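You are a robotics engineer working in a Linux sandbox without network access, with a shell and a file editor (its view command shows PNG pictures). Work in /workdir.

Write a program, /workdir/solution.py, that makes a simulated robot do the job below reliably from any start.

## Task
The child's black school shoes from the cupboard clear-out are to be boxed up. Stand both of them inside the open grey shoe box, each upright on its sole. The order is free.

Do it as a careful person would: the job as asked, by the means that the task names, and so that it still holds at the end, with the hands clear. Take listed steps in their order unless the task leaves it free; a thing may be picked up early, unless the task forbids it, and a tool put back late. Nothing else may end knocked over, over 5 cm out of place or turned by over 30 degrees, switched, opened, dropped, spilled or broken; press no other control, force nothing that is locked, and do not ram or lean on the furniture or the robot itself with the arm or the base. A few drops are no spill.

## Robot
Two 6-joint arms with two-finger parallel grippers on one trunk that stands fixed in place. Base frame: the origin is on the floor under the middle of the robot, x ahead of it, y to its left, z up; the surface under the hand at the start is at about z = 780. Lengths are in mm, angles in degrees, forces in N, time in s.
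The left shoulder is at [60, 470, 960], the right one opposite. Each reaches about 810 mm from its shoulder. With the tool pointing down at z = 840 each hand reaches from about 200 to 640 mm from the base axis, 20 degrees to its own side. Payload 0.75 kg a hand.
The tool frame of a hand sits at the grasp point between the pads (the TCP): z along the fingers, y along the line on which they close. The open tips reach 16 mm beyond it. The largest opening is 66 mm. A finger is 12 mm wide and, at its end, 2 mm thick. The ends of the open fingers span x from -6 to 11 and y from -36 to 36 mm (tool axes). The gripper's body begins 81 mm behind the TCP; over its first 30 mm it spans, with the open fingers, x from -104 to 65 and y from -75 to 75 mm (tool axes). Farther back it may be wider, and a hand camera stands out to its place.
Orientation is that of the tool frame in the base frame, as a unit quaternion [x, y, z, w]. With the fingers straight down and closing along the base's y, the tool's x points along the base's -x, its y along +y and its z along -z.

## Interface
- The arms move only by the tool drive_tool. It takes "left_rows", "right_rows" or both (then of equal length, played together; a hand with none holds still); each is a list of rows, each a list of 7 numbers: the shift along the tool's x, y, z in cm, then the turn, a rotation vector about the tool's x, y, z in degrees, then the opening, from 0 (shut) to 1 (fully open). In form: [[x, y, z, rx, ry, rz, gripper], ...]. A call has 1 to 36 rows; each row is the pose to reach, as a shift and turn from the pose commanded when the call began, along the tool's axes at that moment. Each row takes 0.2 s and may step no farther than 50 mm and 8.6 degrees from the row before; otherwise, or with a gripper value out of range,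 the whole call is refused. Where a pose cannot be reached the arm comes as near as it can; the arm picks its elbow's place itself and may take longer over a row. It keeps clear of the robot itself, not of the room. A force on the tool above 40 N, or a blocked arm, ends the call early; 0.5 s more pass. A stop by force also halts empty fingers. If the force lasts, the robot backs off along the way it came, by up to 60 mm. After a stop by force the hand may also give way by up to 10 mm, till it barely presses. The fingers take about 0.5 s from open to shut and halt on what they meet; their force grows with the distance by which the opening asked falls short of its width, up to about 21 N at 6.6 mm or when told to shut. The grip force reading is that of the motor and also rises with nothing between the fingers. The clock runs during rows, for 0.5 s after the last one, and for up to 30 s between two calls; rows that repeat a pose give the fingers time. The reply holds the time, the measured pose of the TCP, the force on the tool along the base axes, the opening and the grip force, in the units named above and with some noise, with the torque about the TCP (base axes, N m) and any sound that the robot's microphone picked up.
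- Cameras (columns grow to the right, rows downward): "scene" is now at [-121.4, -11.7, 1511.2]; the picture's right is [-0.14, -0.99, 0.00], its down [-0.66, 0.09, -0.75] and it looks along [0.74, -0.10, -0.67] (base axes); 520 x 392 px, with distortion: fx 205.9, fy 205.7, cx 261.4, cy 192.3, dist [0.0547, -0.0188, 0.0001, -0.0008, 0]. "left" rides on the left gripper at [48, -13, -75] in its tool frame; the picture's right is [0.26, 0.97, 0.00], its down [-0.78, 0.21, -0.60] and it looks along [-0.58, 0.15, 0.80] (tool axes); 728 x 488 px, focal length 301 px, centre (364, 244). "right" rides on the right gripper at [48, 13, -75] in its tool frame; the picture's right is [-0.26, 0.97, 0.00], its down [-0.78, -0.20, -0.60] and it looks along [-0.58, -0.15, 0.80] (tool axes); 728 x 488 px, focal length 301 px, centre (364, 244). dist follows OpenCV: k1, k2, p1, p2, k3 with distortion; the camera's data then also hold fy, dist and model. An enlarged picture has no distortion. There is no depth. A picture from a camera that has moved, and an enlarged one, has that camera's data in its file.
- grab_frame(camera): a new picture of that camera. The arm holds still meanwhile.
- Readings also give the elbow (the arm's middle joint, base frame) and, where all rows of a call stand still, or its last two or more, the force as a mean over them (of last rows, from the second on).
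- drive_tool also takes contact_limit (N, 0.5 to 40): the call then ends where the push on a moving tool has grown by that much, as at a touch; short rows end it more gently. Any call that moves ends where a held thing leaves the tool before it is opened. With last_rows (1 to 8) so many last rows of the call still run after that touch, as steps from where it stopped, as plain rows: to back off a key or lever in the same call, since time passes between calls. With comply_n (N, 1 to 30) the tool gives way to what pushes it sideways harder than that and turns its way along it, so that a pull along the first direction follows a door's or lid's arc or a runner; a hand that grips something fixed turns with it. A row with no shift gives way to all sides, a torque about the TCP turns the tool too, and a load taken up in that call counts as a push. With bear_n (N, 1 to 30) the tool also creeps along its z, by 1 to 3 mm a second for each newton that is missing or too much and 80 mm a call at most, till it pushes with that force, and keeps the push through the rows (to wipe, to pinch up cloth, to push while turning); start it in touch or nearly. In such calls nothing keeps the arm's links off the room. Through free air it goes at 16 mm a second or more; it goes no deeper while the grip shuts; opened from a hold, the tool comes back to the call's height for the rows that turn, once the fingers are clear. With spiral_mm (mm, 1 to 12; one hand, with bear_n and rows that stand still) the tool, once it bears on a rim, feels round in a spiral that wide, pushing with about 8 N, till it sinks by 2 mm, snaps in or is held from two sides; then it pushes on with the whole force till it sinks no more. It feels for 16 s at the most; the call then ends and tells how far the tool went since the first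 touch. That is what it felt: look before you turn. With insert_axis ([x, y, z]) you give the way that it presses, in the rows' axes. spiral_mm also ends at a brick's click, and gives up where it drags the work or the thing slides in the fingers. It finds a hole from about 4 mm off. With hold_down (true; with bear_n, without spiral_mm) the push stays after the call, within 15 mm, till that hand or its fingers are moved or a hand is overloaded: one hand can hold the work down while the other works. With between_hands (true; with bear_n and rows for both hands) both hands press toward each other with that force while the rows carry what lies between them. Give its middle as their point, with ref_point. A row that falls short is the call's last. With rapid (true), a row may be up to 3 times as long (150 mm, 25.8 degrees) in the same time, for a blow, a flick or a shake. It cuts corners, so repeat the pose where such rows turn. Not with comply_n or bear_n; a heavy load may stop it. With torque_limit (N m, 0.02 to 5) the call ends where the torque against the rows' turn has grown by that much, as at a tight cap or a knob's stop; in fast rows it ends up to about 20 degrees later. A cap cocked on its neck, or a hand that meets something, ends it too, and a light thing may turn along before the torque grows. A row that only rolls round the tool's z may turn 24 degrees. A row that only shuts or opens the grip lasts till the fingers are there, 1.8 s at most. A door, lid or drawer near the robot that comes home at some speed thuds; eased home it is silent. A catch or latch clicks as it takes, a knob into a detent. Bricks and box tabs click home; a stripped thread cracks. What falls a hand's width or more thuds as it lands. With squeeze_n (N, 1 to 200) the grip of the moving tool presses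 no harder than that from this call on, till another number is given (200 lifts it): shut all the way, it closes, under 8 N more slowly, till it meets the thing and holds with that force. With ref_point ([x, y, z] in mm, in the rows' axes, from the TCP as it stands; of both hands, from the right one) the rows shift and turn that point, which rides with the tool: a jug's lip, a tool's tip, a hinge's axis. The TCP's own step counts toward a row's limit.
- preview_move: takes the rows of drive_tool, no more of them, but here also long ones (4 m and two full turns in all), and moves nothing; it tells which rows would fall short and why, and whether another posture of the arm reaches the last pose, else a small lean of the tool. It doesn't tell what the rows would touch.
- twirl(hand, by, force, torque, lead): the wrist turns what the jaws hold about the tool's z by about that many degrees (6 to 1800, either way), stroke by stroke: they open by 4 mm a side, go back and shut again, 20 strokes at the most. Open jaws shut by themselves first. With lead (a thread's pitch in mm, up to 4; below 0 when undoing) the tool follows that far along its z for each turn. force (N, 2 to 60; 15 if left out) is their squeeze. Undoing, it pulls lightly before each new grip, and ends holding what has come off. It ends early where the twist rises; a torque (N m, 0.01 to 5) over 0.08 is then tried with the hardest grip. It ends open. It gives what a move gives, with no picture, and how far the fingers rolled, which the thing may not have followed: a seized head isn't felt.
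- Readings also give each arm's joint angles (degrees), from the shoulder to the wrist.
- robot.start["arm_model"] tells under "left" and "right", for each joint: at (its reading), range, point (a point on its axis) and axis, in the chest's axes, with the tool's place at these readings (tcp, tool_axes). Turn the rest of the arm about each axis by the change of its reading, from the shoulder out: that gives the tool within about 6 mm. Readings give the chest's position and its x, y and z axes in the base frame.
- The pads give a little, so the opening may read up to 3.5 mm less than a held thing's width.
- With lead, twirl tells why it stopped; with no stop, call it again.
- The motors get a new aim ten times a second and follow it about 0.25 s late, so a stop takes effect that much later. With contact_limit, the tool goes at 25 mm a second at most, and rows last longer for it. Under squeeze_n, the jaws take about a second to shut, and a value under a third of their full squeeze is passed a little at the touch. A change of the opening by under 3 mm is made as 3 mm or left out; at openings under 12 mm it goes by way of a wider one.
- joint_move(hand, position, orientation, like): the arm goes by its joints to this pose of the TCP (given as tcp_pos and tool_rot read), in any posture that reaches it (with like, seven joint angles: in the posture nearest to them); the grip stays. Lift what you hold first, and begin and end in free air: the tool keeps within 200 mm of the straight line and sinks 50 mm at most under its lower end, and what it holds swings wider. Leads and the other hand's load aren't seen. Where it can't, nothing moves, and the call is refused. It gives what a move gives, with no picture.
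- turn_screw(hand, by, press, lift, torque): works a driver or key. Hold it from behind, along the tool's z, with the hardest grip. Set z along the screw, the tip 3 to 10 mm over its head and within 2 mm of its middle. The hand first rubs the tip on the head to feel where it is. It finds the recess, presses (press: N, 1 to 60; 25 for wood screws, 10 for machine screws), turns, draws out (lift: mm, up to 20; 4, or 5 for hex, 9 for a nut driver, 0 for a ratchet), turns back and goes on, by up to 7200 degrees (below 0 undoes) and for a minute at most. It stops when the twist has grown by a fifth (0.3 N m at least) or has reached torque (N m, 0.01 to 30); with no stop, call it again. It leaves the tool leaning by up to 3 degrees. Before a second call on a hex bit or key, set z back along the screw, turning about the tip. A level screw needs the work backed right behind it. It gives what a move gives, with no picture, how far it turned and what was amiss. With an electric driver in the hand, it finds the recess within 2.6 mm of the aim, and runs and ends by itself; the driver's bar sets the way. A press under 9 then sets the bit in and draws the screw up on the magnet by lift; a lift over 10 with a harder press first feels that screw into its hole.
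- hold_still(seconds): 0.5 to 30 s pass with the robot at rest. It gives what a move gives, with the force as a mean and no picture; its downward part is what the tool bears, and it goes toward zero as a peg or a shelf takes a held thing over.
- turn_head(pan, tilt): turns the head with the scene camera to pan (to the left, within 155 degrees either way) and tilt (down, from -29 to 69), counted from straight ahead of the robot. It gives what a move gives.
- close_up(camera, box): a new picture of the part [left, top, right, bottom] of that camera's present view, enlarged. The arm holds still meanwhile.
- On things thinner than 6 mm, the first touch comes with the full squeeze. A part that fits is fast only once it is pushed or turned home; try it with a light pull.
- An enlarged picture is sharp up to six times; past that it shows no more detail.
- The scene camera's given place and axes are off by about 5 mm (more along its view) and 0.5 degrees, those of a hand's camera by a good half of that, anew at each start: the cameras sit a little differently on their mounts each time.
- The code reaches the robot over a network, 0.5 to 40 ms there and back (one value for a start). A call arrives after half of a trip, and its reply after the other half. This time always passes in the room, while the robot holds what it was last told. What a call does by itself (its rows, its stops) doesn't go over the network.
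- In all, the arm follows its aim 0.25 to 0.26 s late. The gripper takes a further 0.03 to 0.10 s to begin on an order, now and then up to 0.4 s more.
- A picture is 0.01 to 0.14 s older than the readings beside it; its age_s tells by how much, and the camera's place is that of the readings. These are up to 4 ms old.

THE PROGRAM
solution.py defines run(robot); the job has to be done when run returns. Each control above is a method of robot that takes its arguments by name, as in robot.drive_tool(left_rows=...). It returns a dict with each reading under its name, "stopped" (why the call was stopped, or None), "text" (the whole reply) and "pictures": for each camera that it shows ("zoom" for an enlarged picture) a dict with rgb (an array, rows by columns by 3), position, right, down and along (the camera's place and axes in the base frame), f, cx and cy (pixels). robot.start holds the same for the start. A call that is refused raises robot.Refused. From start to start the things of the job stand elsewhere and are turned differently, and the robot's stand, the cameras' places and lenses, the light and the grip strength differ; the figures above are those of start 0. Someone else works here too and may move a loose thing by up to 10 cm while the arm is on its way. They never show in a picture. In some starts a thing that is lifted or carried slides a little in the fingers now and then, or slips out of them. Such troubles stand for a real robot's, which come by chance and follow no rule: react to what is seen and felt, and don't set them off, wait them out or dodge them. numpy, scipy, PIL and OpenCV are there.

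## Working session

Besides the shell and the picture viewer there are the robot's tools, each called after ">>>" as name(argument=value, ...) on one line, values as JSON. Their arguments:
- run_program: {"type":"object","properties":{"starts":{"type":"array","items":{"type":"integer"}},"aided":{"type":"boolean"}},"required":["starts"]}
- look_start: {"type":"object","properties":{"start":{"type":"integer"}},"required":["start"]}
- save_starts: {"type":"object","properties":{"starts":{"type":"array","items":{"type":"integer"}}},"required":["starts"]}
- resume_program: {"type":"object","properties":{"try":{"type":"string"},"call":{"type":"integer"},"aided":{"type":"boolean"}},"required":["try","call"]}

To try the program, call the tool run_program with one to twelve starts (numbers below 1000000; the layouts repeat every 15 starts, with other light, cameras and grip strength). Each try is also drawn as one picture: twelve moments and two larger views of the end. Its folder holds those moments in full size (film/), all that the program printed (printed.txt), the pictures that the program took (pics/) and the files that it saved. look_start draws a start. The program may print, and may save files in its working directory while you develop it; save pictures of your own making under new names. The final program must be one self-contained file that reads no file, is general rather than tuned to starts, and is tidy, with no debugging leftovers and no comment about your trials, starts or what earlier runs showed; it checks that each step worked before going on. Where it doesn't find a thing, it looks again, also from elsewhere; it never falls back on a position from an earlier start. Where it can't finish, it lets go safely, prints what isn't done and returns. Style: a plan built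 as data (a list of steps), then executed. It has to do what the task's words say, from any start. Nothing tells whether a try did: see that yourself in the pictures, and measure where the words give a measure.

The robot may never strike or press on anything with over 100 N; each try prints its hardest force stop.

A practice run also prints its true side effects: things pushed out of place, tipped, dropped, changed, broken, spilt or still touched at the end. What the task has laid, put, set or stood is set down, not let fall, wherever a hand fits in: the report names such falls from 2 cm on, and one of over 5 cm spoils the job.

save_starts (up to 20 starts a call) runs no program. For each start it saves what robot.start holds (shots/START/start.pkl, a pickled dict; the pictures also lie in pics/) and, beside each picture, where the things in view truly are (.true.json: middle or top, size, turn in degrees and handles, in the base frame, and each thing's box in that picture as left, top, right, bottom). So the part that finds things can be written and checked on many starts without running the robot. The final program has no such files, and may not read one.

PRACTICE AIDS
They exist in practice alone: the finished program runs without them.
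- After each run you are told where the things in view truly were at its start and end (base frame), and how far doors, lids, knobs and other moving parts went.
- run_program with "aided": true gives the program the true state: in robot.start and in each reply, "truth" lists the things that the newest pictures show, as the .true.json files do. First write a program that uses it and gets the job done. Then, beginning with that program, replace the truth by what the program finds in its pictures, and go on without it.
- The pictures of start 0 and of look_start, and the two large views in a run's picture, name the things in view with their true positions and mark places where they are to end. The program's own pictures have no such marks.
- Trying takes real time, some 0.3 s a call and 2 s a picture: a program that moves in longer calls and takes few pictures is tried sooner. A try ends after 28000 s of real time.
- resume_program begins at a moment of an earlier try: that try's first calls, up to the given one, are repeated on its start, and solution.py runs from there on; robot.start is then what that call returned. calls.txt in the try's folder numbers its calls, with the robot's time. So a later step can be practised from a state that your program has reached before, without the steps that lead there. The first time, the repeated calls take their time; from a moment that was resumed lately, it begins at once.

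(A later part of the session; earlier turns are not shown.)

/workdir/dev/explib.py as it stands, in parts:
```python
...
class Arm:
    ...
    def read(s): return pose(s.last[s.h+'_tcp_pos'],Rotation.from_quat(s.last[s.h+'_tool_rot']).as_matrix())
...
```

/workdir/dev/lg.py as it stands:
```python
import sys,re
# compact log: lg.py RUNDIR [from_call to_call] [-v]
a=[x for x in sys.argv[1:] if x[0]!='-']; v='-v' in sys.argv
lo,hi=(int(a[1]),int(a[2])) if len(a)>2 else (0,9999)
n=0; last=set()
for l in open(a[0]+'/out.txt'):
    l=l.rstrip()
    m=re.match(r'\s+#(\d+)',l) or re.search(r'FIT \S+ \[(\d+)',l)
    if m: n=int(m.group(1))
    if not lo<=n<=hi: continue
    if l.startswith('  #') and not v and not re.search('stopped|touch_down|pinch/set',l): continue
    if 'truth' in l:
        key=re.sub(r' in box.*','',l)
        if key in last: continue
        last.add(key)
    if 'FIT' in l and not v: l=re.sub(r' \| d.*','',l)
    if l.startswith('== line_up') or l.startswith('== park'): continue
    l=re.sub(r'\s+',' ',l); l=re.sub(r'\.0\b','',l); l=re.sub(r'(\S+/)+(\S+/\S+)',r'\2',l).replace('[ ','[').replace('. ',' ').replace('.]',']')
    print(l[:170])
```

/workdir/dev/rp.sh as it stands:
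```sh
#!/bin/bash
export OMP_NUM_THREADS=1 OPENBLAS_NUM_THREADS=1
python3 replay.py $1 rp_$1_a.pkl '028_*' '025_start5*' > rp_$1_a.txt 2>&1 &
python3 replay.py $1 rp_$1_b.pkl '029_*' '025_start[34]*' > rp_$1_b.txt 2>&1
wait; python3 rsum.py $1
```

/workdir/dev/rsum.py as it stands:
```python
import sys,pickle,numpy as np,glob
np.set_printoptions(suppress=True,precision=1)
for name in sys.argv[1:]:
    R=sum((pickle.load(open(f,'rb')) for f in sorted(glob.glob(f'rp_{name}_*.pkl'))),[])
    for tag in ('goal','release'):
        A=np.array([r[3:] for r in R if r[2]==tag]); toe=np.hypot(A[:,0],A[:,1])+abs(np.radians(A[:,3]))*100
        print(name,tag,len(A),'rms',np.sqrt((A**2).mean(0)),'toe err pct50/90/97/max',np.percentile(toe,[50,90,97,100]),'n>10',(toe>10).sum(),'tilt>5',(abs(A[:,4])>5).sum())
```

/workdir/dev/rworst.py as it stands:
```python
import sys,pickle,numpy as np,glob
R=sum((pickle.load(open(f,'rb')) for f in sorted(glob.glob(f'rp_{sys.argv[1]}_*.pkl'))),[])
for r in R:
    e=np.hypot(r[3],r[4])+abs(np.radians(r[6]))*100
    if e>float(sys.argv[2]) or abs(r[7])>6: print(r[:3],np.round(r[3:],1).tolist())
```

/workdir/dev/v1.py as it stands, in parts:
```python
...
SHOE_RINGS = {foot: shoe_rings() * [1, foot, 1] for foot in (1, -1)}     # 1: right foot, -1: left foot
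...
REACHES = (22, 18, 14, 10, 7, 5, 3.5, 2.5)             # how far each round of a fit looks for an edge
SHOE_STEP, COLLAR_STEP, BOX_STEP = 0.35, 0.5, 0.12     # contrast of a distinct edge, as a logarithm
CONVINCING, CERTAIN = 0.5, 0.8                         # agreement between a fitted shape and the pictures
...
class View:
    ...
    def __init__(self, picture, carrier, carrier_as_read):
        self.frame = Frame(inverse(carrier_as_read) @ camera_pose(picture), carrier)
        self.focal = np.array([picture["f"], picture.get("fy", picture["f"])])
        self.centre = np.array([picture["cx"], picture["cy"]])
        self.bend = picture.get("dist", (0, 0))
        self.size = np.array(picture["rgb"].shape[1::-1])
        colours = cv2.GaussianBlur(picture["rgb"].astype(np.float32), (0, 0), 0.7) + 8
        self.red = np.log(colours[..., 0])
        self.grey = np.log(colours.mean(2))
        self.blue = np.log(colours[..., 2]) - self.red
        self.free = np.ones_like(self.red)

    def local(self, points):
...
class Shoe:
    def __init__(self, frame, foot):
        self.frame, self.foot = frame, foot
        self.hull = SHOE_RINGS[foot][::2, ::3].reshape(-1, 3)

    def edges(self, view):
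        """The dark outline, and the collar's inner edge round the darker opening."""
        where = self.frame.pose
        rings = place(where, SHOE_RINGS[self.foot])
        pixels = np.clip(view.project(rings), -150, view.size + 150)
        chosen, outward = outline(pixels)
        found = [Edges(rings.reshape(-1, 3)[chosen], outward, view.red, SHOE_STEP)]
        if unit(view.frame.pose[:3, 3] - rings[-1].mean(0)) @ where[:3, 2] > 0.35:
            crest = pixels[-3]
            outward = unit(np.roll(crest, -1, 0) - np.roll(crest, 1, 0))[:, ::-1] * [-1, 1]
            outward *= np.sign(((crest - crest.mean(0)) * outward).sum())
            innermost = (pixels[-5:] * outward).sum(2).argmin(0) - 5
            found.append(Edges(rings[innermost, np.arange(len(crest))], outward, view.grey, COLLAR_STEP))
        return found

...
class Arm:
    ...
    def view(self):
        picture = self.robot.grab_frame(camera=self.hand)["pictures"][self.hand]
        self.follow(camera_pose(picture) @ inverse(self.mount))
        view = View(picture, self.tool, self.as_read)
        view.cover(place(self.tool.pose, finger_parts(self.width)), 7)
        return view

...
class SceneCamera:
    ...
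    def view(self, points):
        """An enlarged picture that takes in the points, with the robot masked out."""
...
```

View /workdir/dev/a.png

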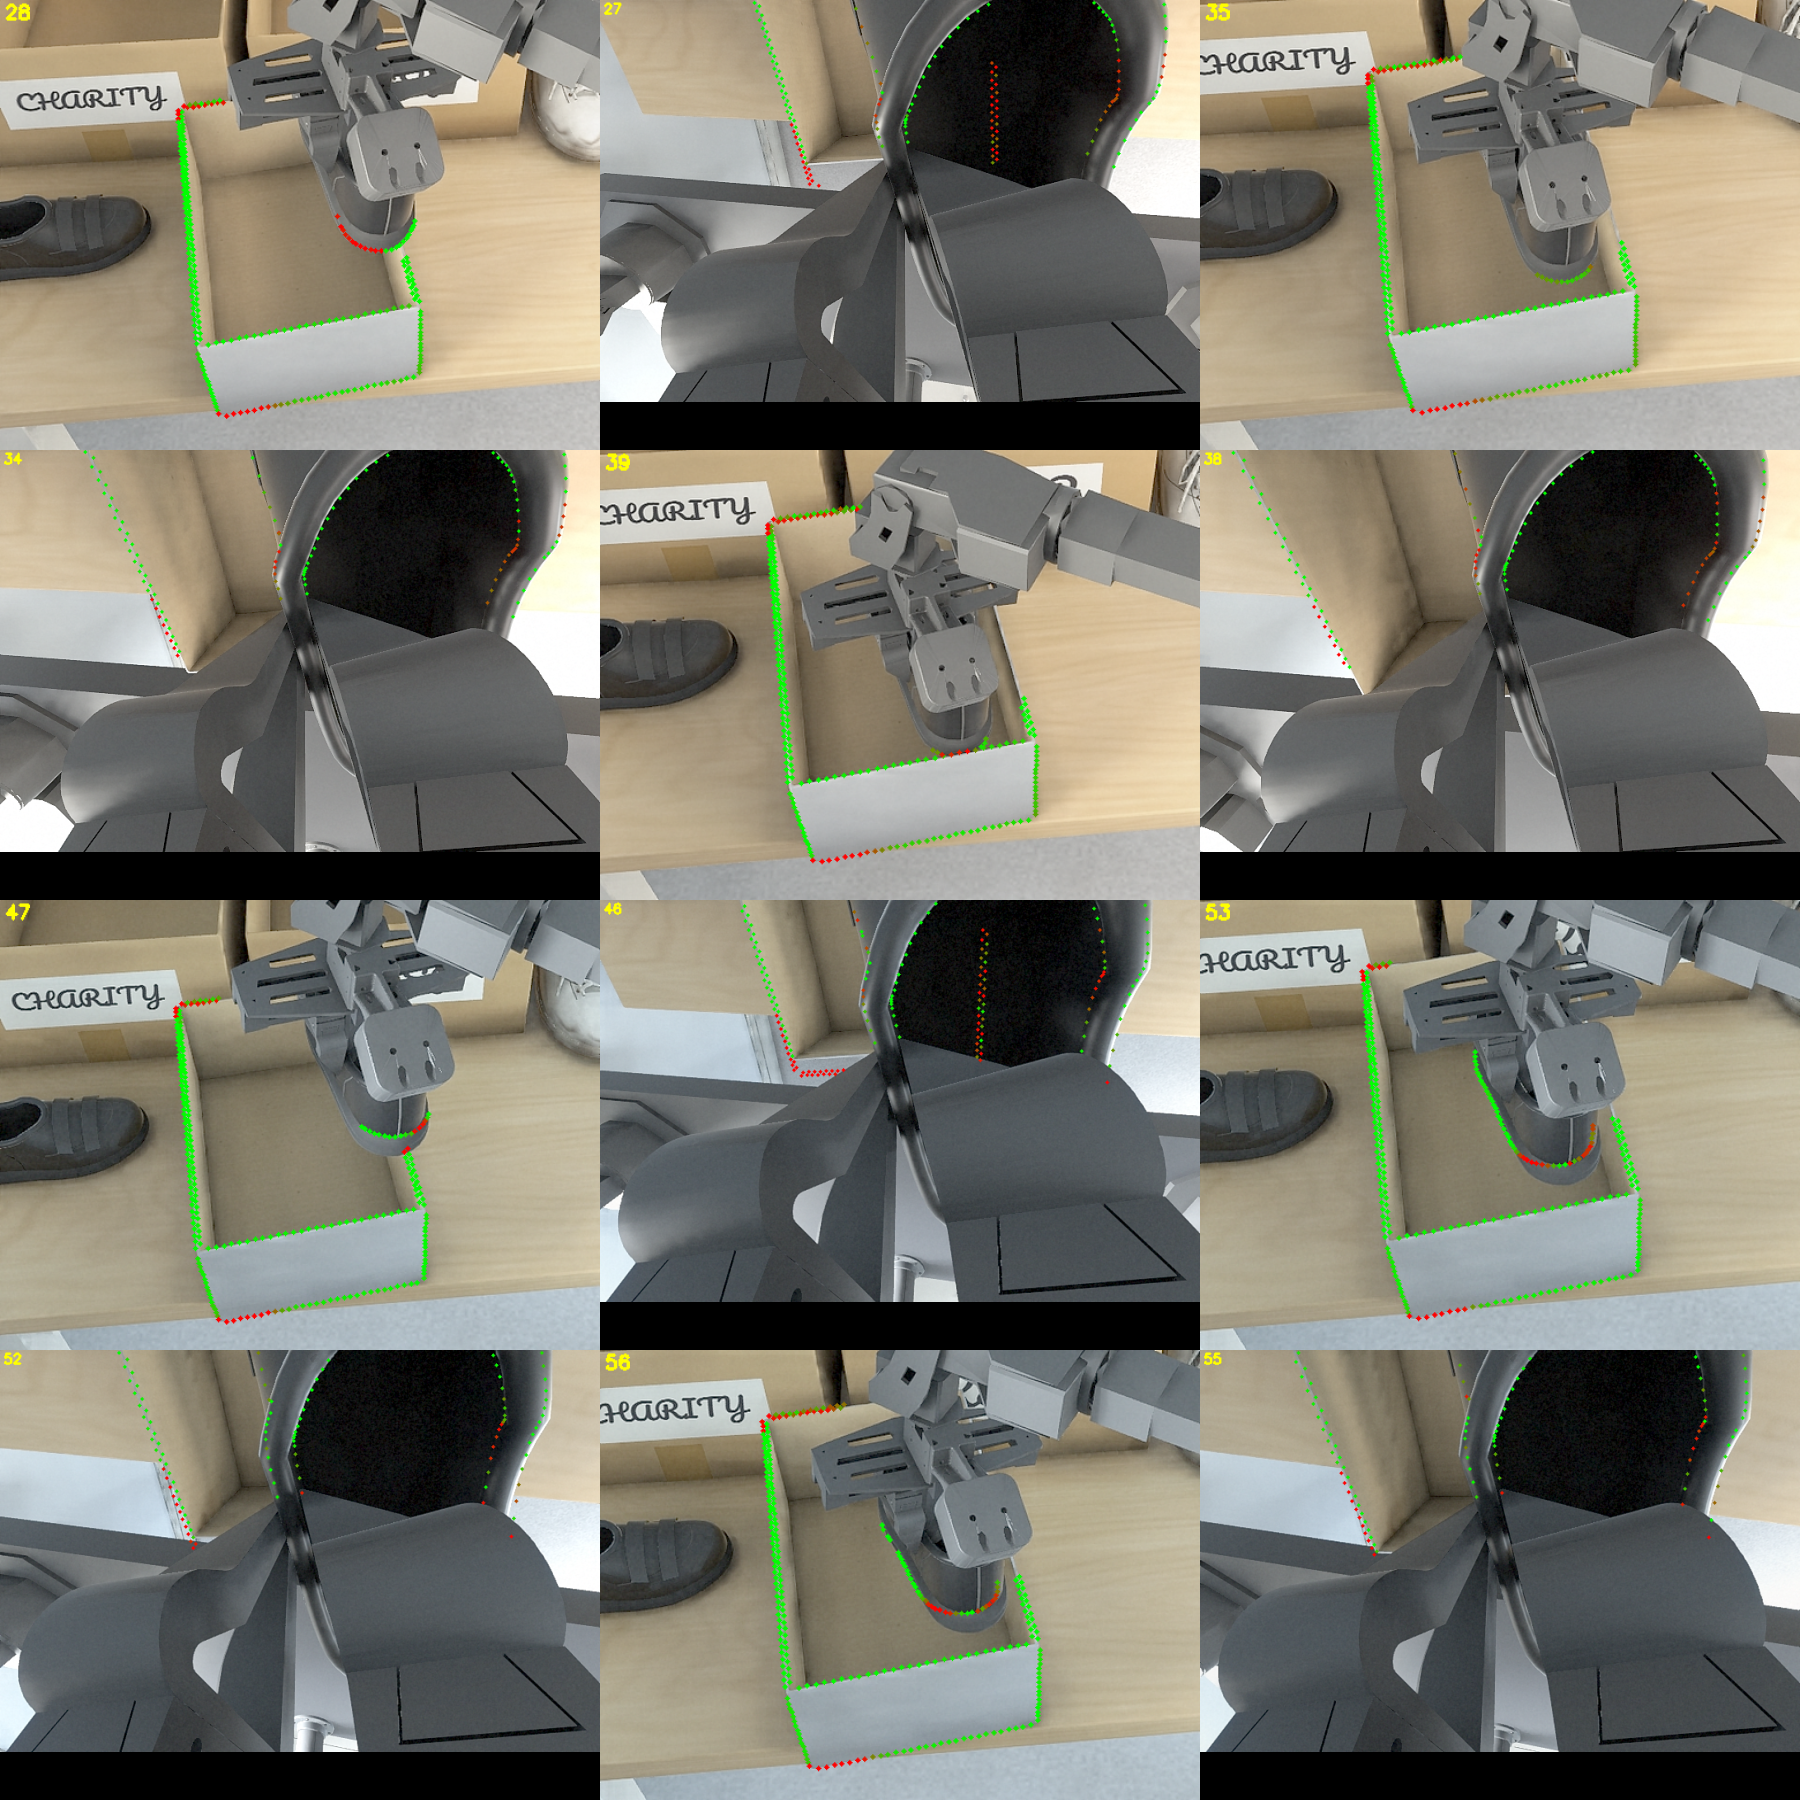

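```bash
cd /workdir/dev; python3 - <<'E'
def mod(s,k,step):
    s=s.replace("        self.free = np.ones_like(self.red)\n",f"        self.warm = self.red - {k} * self.blue\n        self.free = np.ones_like(self.red)\n")
    s=s.replace("outward, view.red, SHOE_STEP)","outward, view.warm, SHOE_STEP)").replace("SHOE_STEP, COLLAR_STEP, BOX_STEP = 0.35,",f"SHOE_STEP, COLLAR_STEP, BOX_STEP = {step},")
    s=s.replace("        self.hull = SHOE_RINGS[foot][::2, ::3].reshape(-1, 3)\n","        rings = SHOE_RINGS[foot][::2, ::3]\n        self.hull = np.vstack([*rings, rings[0] * (0.9, 0.6, 1), rings[0] * (0.8, 0.2, 1)])\n")
    return s
open('v2.py','w').write(mod(open('v1.py').read(),1.5,0.55))
open('v3.py','w').write(mod(open('v0.py').read(),1.5,0.55))
E
(./rp.sh v3; ./rp.sh v2) > rp_out.txt 2>&1; cat rp_out.txt; cat rp_v3_*.txt rp_v2_*.txt | grep -v "slipped out\|not where"; python3 rworst.py v2 10
```

```text
v3 goal 300 rms [1.7 1.6 2.4 1.1 1.2] toe err pct50/90/97/max [ 2.7  5.2  7.4 21. ] n>10 3 tilt>5 2
v3 release 75 rms [1.5 1.  0.  0.6 0. ] toe err pct50/90/97/max [2.1 3.5 5.8 6.7] n>10 0 tilt>5 0
v2 goal 300 rms [1.7 1.4 2.2 0.9 1. ] toe err pct50/90/97/max [ 2.6  5.   6.9 18.6] n>10 1 tilt>5 1
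v2 release 75 rms [1.5 1.  0.  0.6 0. ] toe err pct50/90/97/max [2.1 3.6 5.9 6.8] n>10 0 tilt>5 0
025_start56 73 Setback the shoe has slid too far in the fingers
029_start76 122 Setback the shoe did not come to rest where it should
029_start78 50 Setback the shoe did not come to rest where it should
029_start78 74 survey desync
029_start78 74 IndexError list index out of range
029_start79 100 Setback the shoe did not come to rest where it should
025_start56 73 Setback the shoe has slid too far in the fingers
029_start76 122 Setback the shoe did not come to rest where it should
029_start78 50 Setback the shoe did not come to rest where it should
029_start78 74 survey desync
029_start78 74 IndexError list index out of range
029_start79 100 Setback the shoe did not come to rest where it should
('028_start61', 118, 'goal') [-5.0, 4.7, 10.3, 6.8, 7.1]
```

```bash
cd /workdir/dev; cat t3.py | head -40; echo ----; cat t4.py | head -40; python3 lg.py ../runs/029_start78 | grep -B7 -m1 "== release" | cut -c1-150;  python3 lg.py ../runs/029_start76 | grep -B6 "== release" | tail -7| cut -c1-150
```

```text
from off import *
import re,time
def hview(R,n):
    p=R.picture(n); cp=camera_pose(R.picture([i for i,l in enumerate(R.log) if l[0]=='grab_frame' and l[2]['camera']=='scene'][0])); v=View(p,Frame(cp),cp); v.cover([TRUNK_TOP],6); v.rgb=p['rgb']; return v
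def cases():
    for name,k,foot in (('016_start46',95,1),('016_start48',34,1),('016_start49',35,1),('016_start51',126,-1),('016_start54',35,1),('016_start50',None,-1),('013_start14',3,1),('016_start55',None,1)):
        R=Run(name); ov=[i for i,l in enumerate(R.log) if l[0]=='close_up' and 'overview' in l[1]]
        if k is None: k=ov[3]
        views=[hview(R,n) for n in (k,k+1,k+2)]
        box=Box(Frame(np.eye(4))); vb=hview(R,k+3)
        for g in box_guesses(views[0]):
            if best_fit([vb],[box],{box.frame:SOUGHT},[g])>.5: break
        zooms=[]; n=k+4
        while n<len(R.log) and R.log[n][0]=='close_up' and 'find_shoes' in R.log[n][1]: zooms.append(hview(R,n)); n+=1
        yield name,foot,box,views,zooms
def any_poses(view, guess):
    centre = guess[:3, 3] + 35 * UP
    ray = unit(view.frame.pose[:3, 3] - centre)
    across = unit(np.cross(ray, guess[:3, 0]))
    return [pose(centre + 40 * ray, turn(*(pitch * across)) @ guess[:3, :3] @ turn(z=way) @ turn(x=roll)) @ pose(-35 * UP)
            for pitch, roll, way in product((0, 30, -30, 60, -60), (0, 90, -90, 45, -45, 180, 135, -135), (0, 180))]
if __name__=='__main__':
  ims=[]
  for name,foot,box,views,zooms in cases():
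    gs=shoe_guesses(views); print(name,[(g[:2,3].round().tolist(),round(yaw_of(g))) for g in gs])
    for g in gs[:3]:
        d=[np.linalg.norm(z.project(g[:3,3]+35*UP)-z.size/2) for z in zooms]
        v=zooms[int(np.argmin(d))] if d and min(d)<90 else views[0]
        res=[]; t=time.process_time()
        for h in any_poses(v,g):
            sh=Shoe(Frame(h),foot); fit([v],[sh],{sh.frame:(50,50,60,20,20,20)},[box]); res.append((agreement([v],sh,[box]),sh))
        order=sorted(range(len(res)),key=lambda i:-res[i][0]); b=res[order[0]][1]
        other=[res[i][0] for i in order if not within(res[i][1].frame.pose,b.frame.pose,40,25)][0]
        print('   ',g[:2,3],'zoom' if v is not views[0] else 'over',[(i,round(res[i][0],2)) for i in order[:4]],'other %.2f'%other,b.frame.pose[:3,3],'yaw %.0f tilt %.0f'%(yaw_of(b.frame.pose),tilt_of(b.frame.pose)),'%.1fs'%(time.process_time()-t))
        if res[order[0]][0]>.45: ims.append(draw(v,v.rgb,[b],[box],f'{name} {res[order[0]][0]:.2f}'))
  sheet(ims[:20],5,380)
----
from t3 import *
import sys
names=[d.split('/')[-1] for d in sorted(glob.glob('/workdir/runs/01[46]_*'))][int(sys.argv[1])::2]
for name in names:
    R=Run(name); k=[i for i,l in enumerate(R.log) if l[0]=='close_up' and 'overview' in l[1]][0]
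    views=[hview(R,n) for n in (k,k+1,k+2)]
    box=Box(Frame(np.eye(4))); vb=hview(R,k+3)
    for g in box_guesses(views[0]):
        if best_fit([vb],[box],{box.frame:SOUGHT},[g])>.5: break
    zooms=[]; n=k+4
    while R.log[n][0]=='close_up' and 'find_shoes' in R.log[n][1]: zooms.append(hview(R,n)); n+=1
    out=[]
    for g in shoe_guesses(views)[:2]:
        d=[np.linalg.norm(z.project(g[:3,3]+35*UP)-z.size/2) for z in zooms]; v=zooms[int(np.argmin(d))]
        if min(d)>90: continue
        foot=1 if g[1,3]>0 else -1; r=[]
        for f,poses,sp in ((foot,upright_poses,SOUGHT),(-foot,upright_poses,SOUGHT),(foot,fallen_poses,FALLEN),(-foot,fallen_poses,FALLEN)):
            sh=Shoe(Frame(g),f); sc=best_fit([v],[sh],{sh.frame:sp},poses(v,g),[box],enough=.88); r.append('%.2f'%sc+('' if sp is SOUGHT else '(%.0f,%.0f)'%(tilt_of(sh.frame.pose),sh.frame.pose[2,3]-780)))
        out.append(' '.join(r))
    print(name[4:],' | '.join(out))
 FIT line_up/sight_goal [44, 45] Box 0.78 [0.11, 0.78, 0.8, 0.41] [421.9 -49.6 780 ] yaw -6.8 tilt 0
 belief 1 [373.7 -81 831.7] yaw -28.9 tilt 6 in box [-44.1 -37 51.7] yaw -22.1 tilt 6
 truth [374, -72, 868] -23 3 [830, 905] in box [-43.2 -25.5] -16 ([420, -52], -7)
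 #48 t=57.8 move/drive left 8 [341.3 -27.5 836.8] F [0.3, -1.2, -4] w 3.6 28.9 8 stopped in row 5 (left hand): the force on the tool changed by as muc
 #49 t=58.6 move/drive left 1 [340.7 -26.4 843.4] F [-11.7, 22.1, -3.9] w 3.6 29.2
 belief 1 [376.1 -68.2 794.9] yaw -22.5 tilt 2.4 in box [-43.3 -23.9 14.9] yaw -15.7 tilt 2.4
 truth [374, -63, 831] -17 2 [792, 869] in box [-44.3 -16.5] -10 ([420, -52], -7)
== release left 1 [-41.2 -27.2 4 ] yaw -16.3 tilt 0
 truth [387, -46, 871] 168 6 [824, 917] in box [-46.9 -40.5] 171 ([436, -8], -3)
 #120 t=120.9 move/drive right 8 [427.4 -30.1 839.3] F [5.6, 6.8, -1.4] w 3.4 33.2 8 stopped in row 5 (right hand): the force on the tool changed by a
 #121 t=121.6 move/drive right 1 [428.9 -29.3 845.9] F [-16.8, -21.3, -2.6] w 3.4 32.3
 belief -1 [396.8 -47.8 789.4] yaw 169 tilt 13.3 in box [-37.6 -38.2 9.4] yaw 172.2 tilt 13.3
 truth [452, 26, 819] -11 0 [784, 854] in box [20.5 36.5] -7 ([429, -9], -4)
 truth [375, -44, 833] 169 5 [789, 878] in box [-51.4 -38.7] 173 ([429, -9], -4)
== release right -1 [-39.5 -39.6 4 ] yaw 171.4 tilt 0
```

```bash
cd /workdir/dev; cat > tdown.py <<'E'
import glob,pickle,re,sys,numpy as np
rows=[]
for d in sorted(sum((glob.glob(f'../runs/{p}') for p in sys.argv[1:]),[])):
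    log=pickle.load(open(d+'/log.pkl','rb'))
    for i,(n,t,kw,r) in enumerate(log):
        if 'touch_down' in t and 'contact_limit' not in kw and 'set_fingers' in log[i+1][1]:
            h='left' if 'left_rows' in kw else 'right'; p=log[i-1][3]
            S=[x for x in r.get('truth',[]) if x['name']=='school shoe']
            tcp=np.array(r[h+'_tcp_pos'])
            s=min(S,key=lambda x:np.linalg.norm(np.array(x['centre'])-tcp)) if S else None
            rows.append((round(tcp[2]-p[h+'_tcp_pos'][2],1),s and s['foot_top_z'][0],s and s['centre'][2],round(kw[h+'_rows'][0][2]*10,1),log[i-1][2].get('contact_limit'),bool(p['stopped']),p[h+'_wrist_force'][2],d[8:],i))
for r in sorted(rows,key=lambda r:-(r[2] or 0))[:16]: print(r)
A=np.array([r[:3] for r in rows if r[1]]); print(len(A),np.percentile(A,[5,25,50,75,95],axis=0).T)
print(sum(r[5] for r in rows),sum(r[4]==35 for r in rows))
E
python3 tdown.py '02[3-9]_*'; python3 - <<'E'
import pickle
log=pickle.load(open('/workdir/runs/029_start78/log.pkl','rb'))
for i in (47,48,49): print(i,log[i][3]['left_tcp_pos'],log[i][3]['stopped'],[[round(v,2) for v in r[:3]] for r in log[i][2]['left_rows']])
E
```

```text
(np.float64(6.6), 789.0, 833.0, np.float64(-0.4), 8, True, -1.4, '029_start76', 121)
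(np.float64(6.6), 792.0, 831.0, np.float64(0.2), 8, True, -4.0, '029_start78', 49)
(np.float64(1.3), 788.0, 828.0, np.float64(-15.7), 35, False, 2.2, '027_start0', 206)
(np.float64(1.7), 782.0, 827.0, np.float64(-14.3), 35, False, 6.2, '023_start3', 101)
(np.float64(0.5), 778.0, 826.0, np.float64(-15.3), 35, False, 1.7, '025_start39', 75)
(np.float64(-1.2), 788.0, 826.0, np.float64(-14.7), 35, False, 4.4, '025_start53', 50)
(np.float64(4.8), 787.0, 825.0, np.float64(-16.6), 35, False, 2.5, '027_start3', 79)
(np.float64(4.9), 789.0, 825.0, np.float64(0.2), 8, True, -1.1, '028_start60', 92)
(np.float64(3.8), 786.0, 825.0, np.float64(0.4), 8, True, -2.5, '029_start74', 117)
(np.float64(-0.1), 781.0, 824.0, np.float64(8.3), 8, False, 0.3, '023_start14', 51)
(np.float64(0.0), 782.0, 824.0, np.float64(0.5), 8, True, -2.1, '027_start4', 53)
(np.float64(6.1), 786.0, 824.0, np.float64(-20.3), 35, False, 12.9, '027_start8', 109)
(np.float64(2.1), 785.0, 824.0, np.float64(-0.4), 8, True, -2.2, '028_start66', 67)
(np.float64(1.3), 782.0, 824.0, np.float64(-13.3), 35, False, 2.8, '028_start68', 75)
(np.float64(4.2), 787.0, 824.0, np.float64(-0.3), 8, True, 4.5, '029_start79', 165)
(np.float64(2.8), 786.0, 823.0, np.float64(-15.0), 35, False, 16.3, '023_start38', 150)
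138 [[-4.1500e-01  0.0000e+00  1.0000e-01  1.0750e+00  2.9500e+00]
 [ 7.8000e+02  7.8300e+02  7.8400e+02  7.8400e+02  7.8615e+02]
 [ 8.1600e+02  8.1900e+02  8.2100e+02  8.2200e+02  8.2500e+02]]
83 46
47 [342.5, -28.3, 852.7] None [[np.float64(-0.14), np.float64(0.06), np.float64(0.39)], [np.float64(-0.27), np.float64(0.12), np.float64(0.77)]]
48 [341.3, -27.5, 836.8] stopped in row 5 (left hand): the force on the tool changed by as much as was asked; the commanded pose now lies on the row's line, as far along as the tool got [[np.float64(-0.03), np.float64(0.03), np.float64(0.38)], [np.float64(-0.05), np.float64(0.07), np.float64(0.75)], [np.float64(-0.08), np.float64(0.1), np.float64(1.13)], [np.float64(-0.11), np.float64(0.14), np.float64(1.5)], [np.float64(-0.13), np.float64(0.17), np.float64(1.88)], [np.float64(-0.16), np.float64(0.21), np.float64(2.25)], [np.float64(-0.18), np.float64(0.24), np.float64(2.63)], [np.float64(-0.21), np.float64(0.28), np.float64(3.01)]]
49 [340.7, -26.4, 843.4] None [[np.float64(0.02), np.float64(-0.15), np.float64(0.02)]]
```

```bash
cd /workdir/dev; ls; cat build.sh; diff v0.py v2.py
```

```text
a.png
b.png
base.py
boxdata.pkl
boxdata.py
brief.sh
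build.sh
data.py
devsol.py
droops.py
exp_a.py
exp_blind.py
exp_drop.py
exp_grip.py
exp_lib.py
exp_trunk.py
explib.py
grip.py
joints.py
lg.py
lib.py
m0.png
m9.png
mc.py
mc1.txt
mc3.txt
off.py
old1
old2
old3
p1_geometry.py
p2_vision.py
p3_search.py
p4_robot.py
p5_plan.py
p6_steps.py
replay.py
rp.sh
rp_out.txt
rp_t_a.pkl
rp_v0_a.pkl
rp_v0_a.txt
rp_v0_b.pkl
rp_v0_b.txt
rp_v1_a.pkl
rp_v1_a.txt
rp_v1_b.pkl
rp_v1_b.txt
rp_v2_a.pkl
rp_v2_a.txt
rp_v2_b.pkl
rp_v2_b.txt
rp_v3_a.pkl
rp_v3_a.txt
rp_v3_b.pkl
rp_v3_b.txt
rsum.py
rworst.py
shape.pkl
shape.py
show.py
slips.py
t.py
t1.py
t2.py
t3.py
t4.py
table.txt
tdown.py
tedge.py
tin.py
tplan.py
v0.py
v1.py
v2.py
v3.py
viz.py
wrap.py
#!/bin/bash
cd /workdir/dev
cat p1_geometry.py p2_vision.py p3_search.py p4_robot.py p5_plan.py p6_steps.py > lib.py
cat lib.py wrap.py > devsol.py
if [ "$1" = final ]; then cp lib.py ../solution.py; else cp devsol.py ../solution.py; fi
python3 -c "import devsol"
178c178
< SHOE_STEP, COLLAR_STEP, BOX_STEP = 0.35, 0.5, 0.12     # contrast of a distinct edge, as a logarithm
---
> SHOE_STEP, COLLAR_STEP, BOX_STEP = 0.55, 0.5, 0.12     # contrast of a distinct edge, as a logarithm
198a199
>         self.warm = self.red - 1.5 * self.blue
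253c254,255
<         self.hull = SHOE_RINGS[foot][::2, ::3].reshape(-1, 3)
---
>         rings = SHOE_RINGS[foot][::2, ::3]
>         self.hull = np.vstack([*rings, rings[0] * (0.9, 0.6, 1), rings[0] * (0.8, 0.2, 1)])
261c263
<         found = [Edges(rings.reshape(-1, 3)[chosen], outward, view.red, SHOE_STEP)]
---
>         found = [Edges(rings.reshape(-1, 3)[chosen], outward, view.warm, SHOE_STEP)]
356c358
< def fit(views, shapes, spreads, others=()):
---
> def fit(views, shapes, spreads, others, reaches):
364c366
<     for reach in REACHES:
---
>     for reach in reaches:
404c406
<     for guess in guesses or before[:1]:
---
>     for guess, reaches in [(before[0], REACHES[4:]), *product(guesses or before[:1], [REACHES])]:
406,407c408,409
<         fit(views, shapes, spreads, others)
<         score = agreement(views, shapes[0], [*shapes, *others])
---
>         fit(views, shapes, spreads, others, reaches)
>         score = np.mean([agreement(views, shape, [*shapes, *others]) for shape in shapes])
410c412
<         if score > enough:
---
>         if best_score > enough and reaches is REACHES:
```

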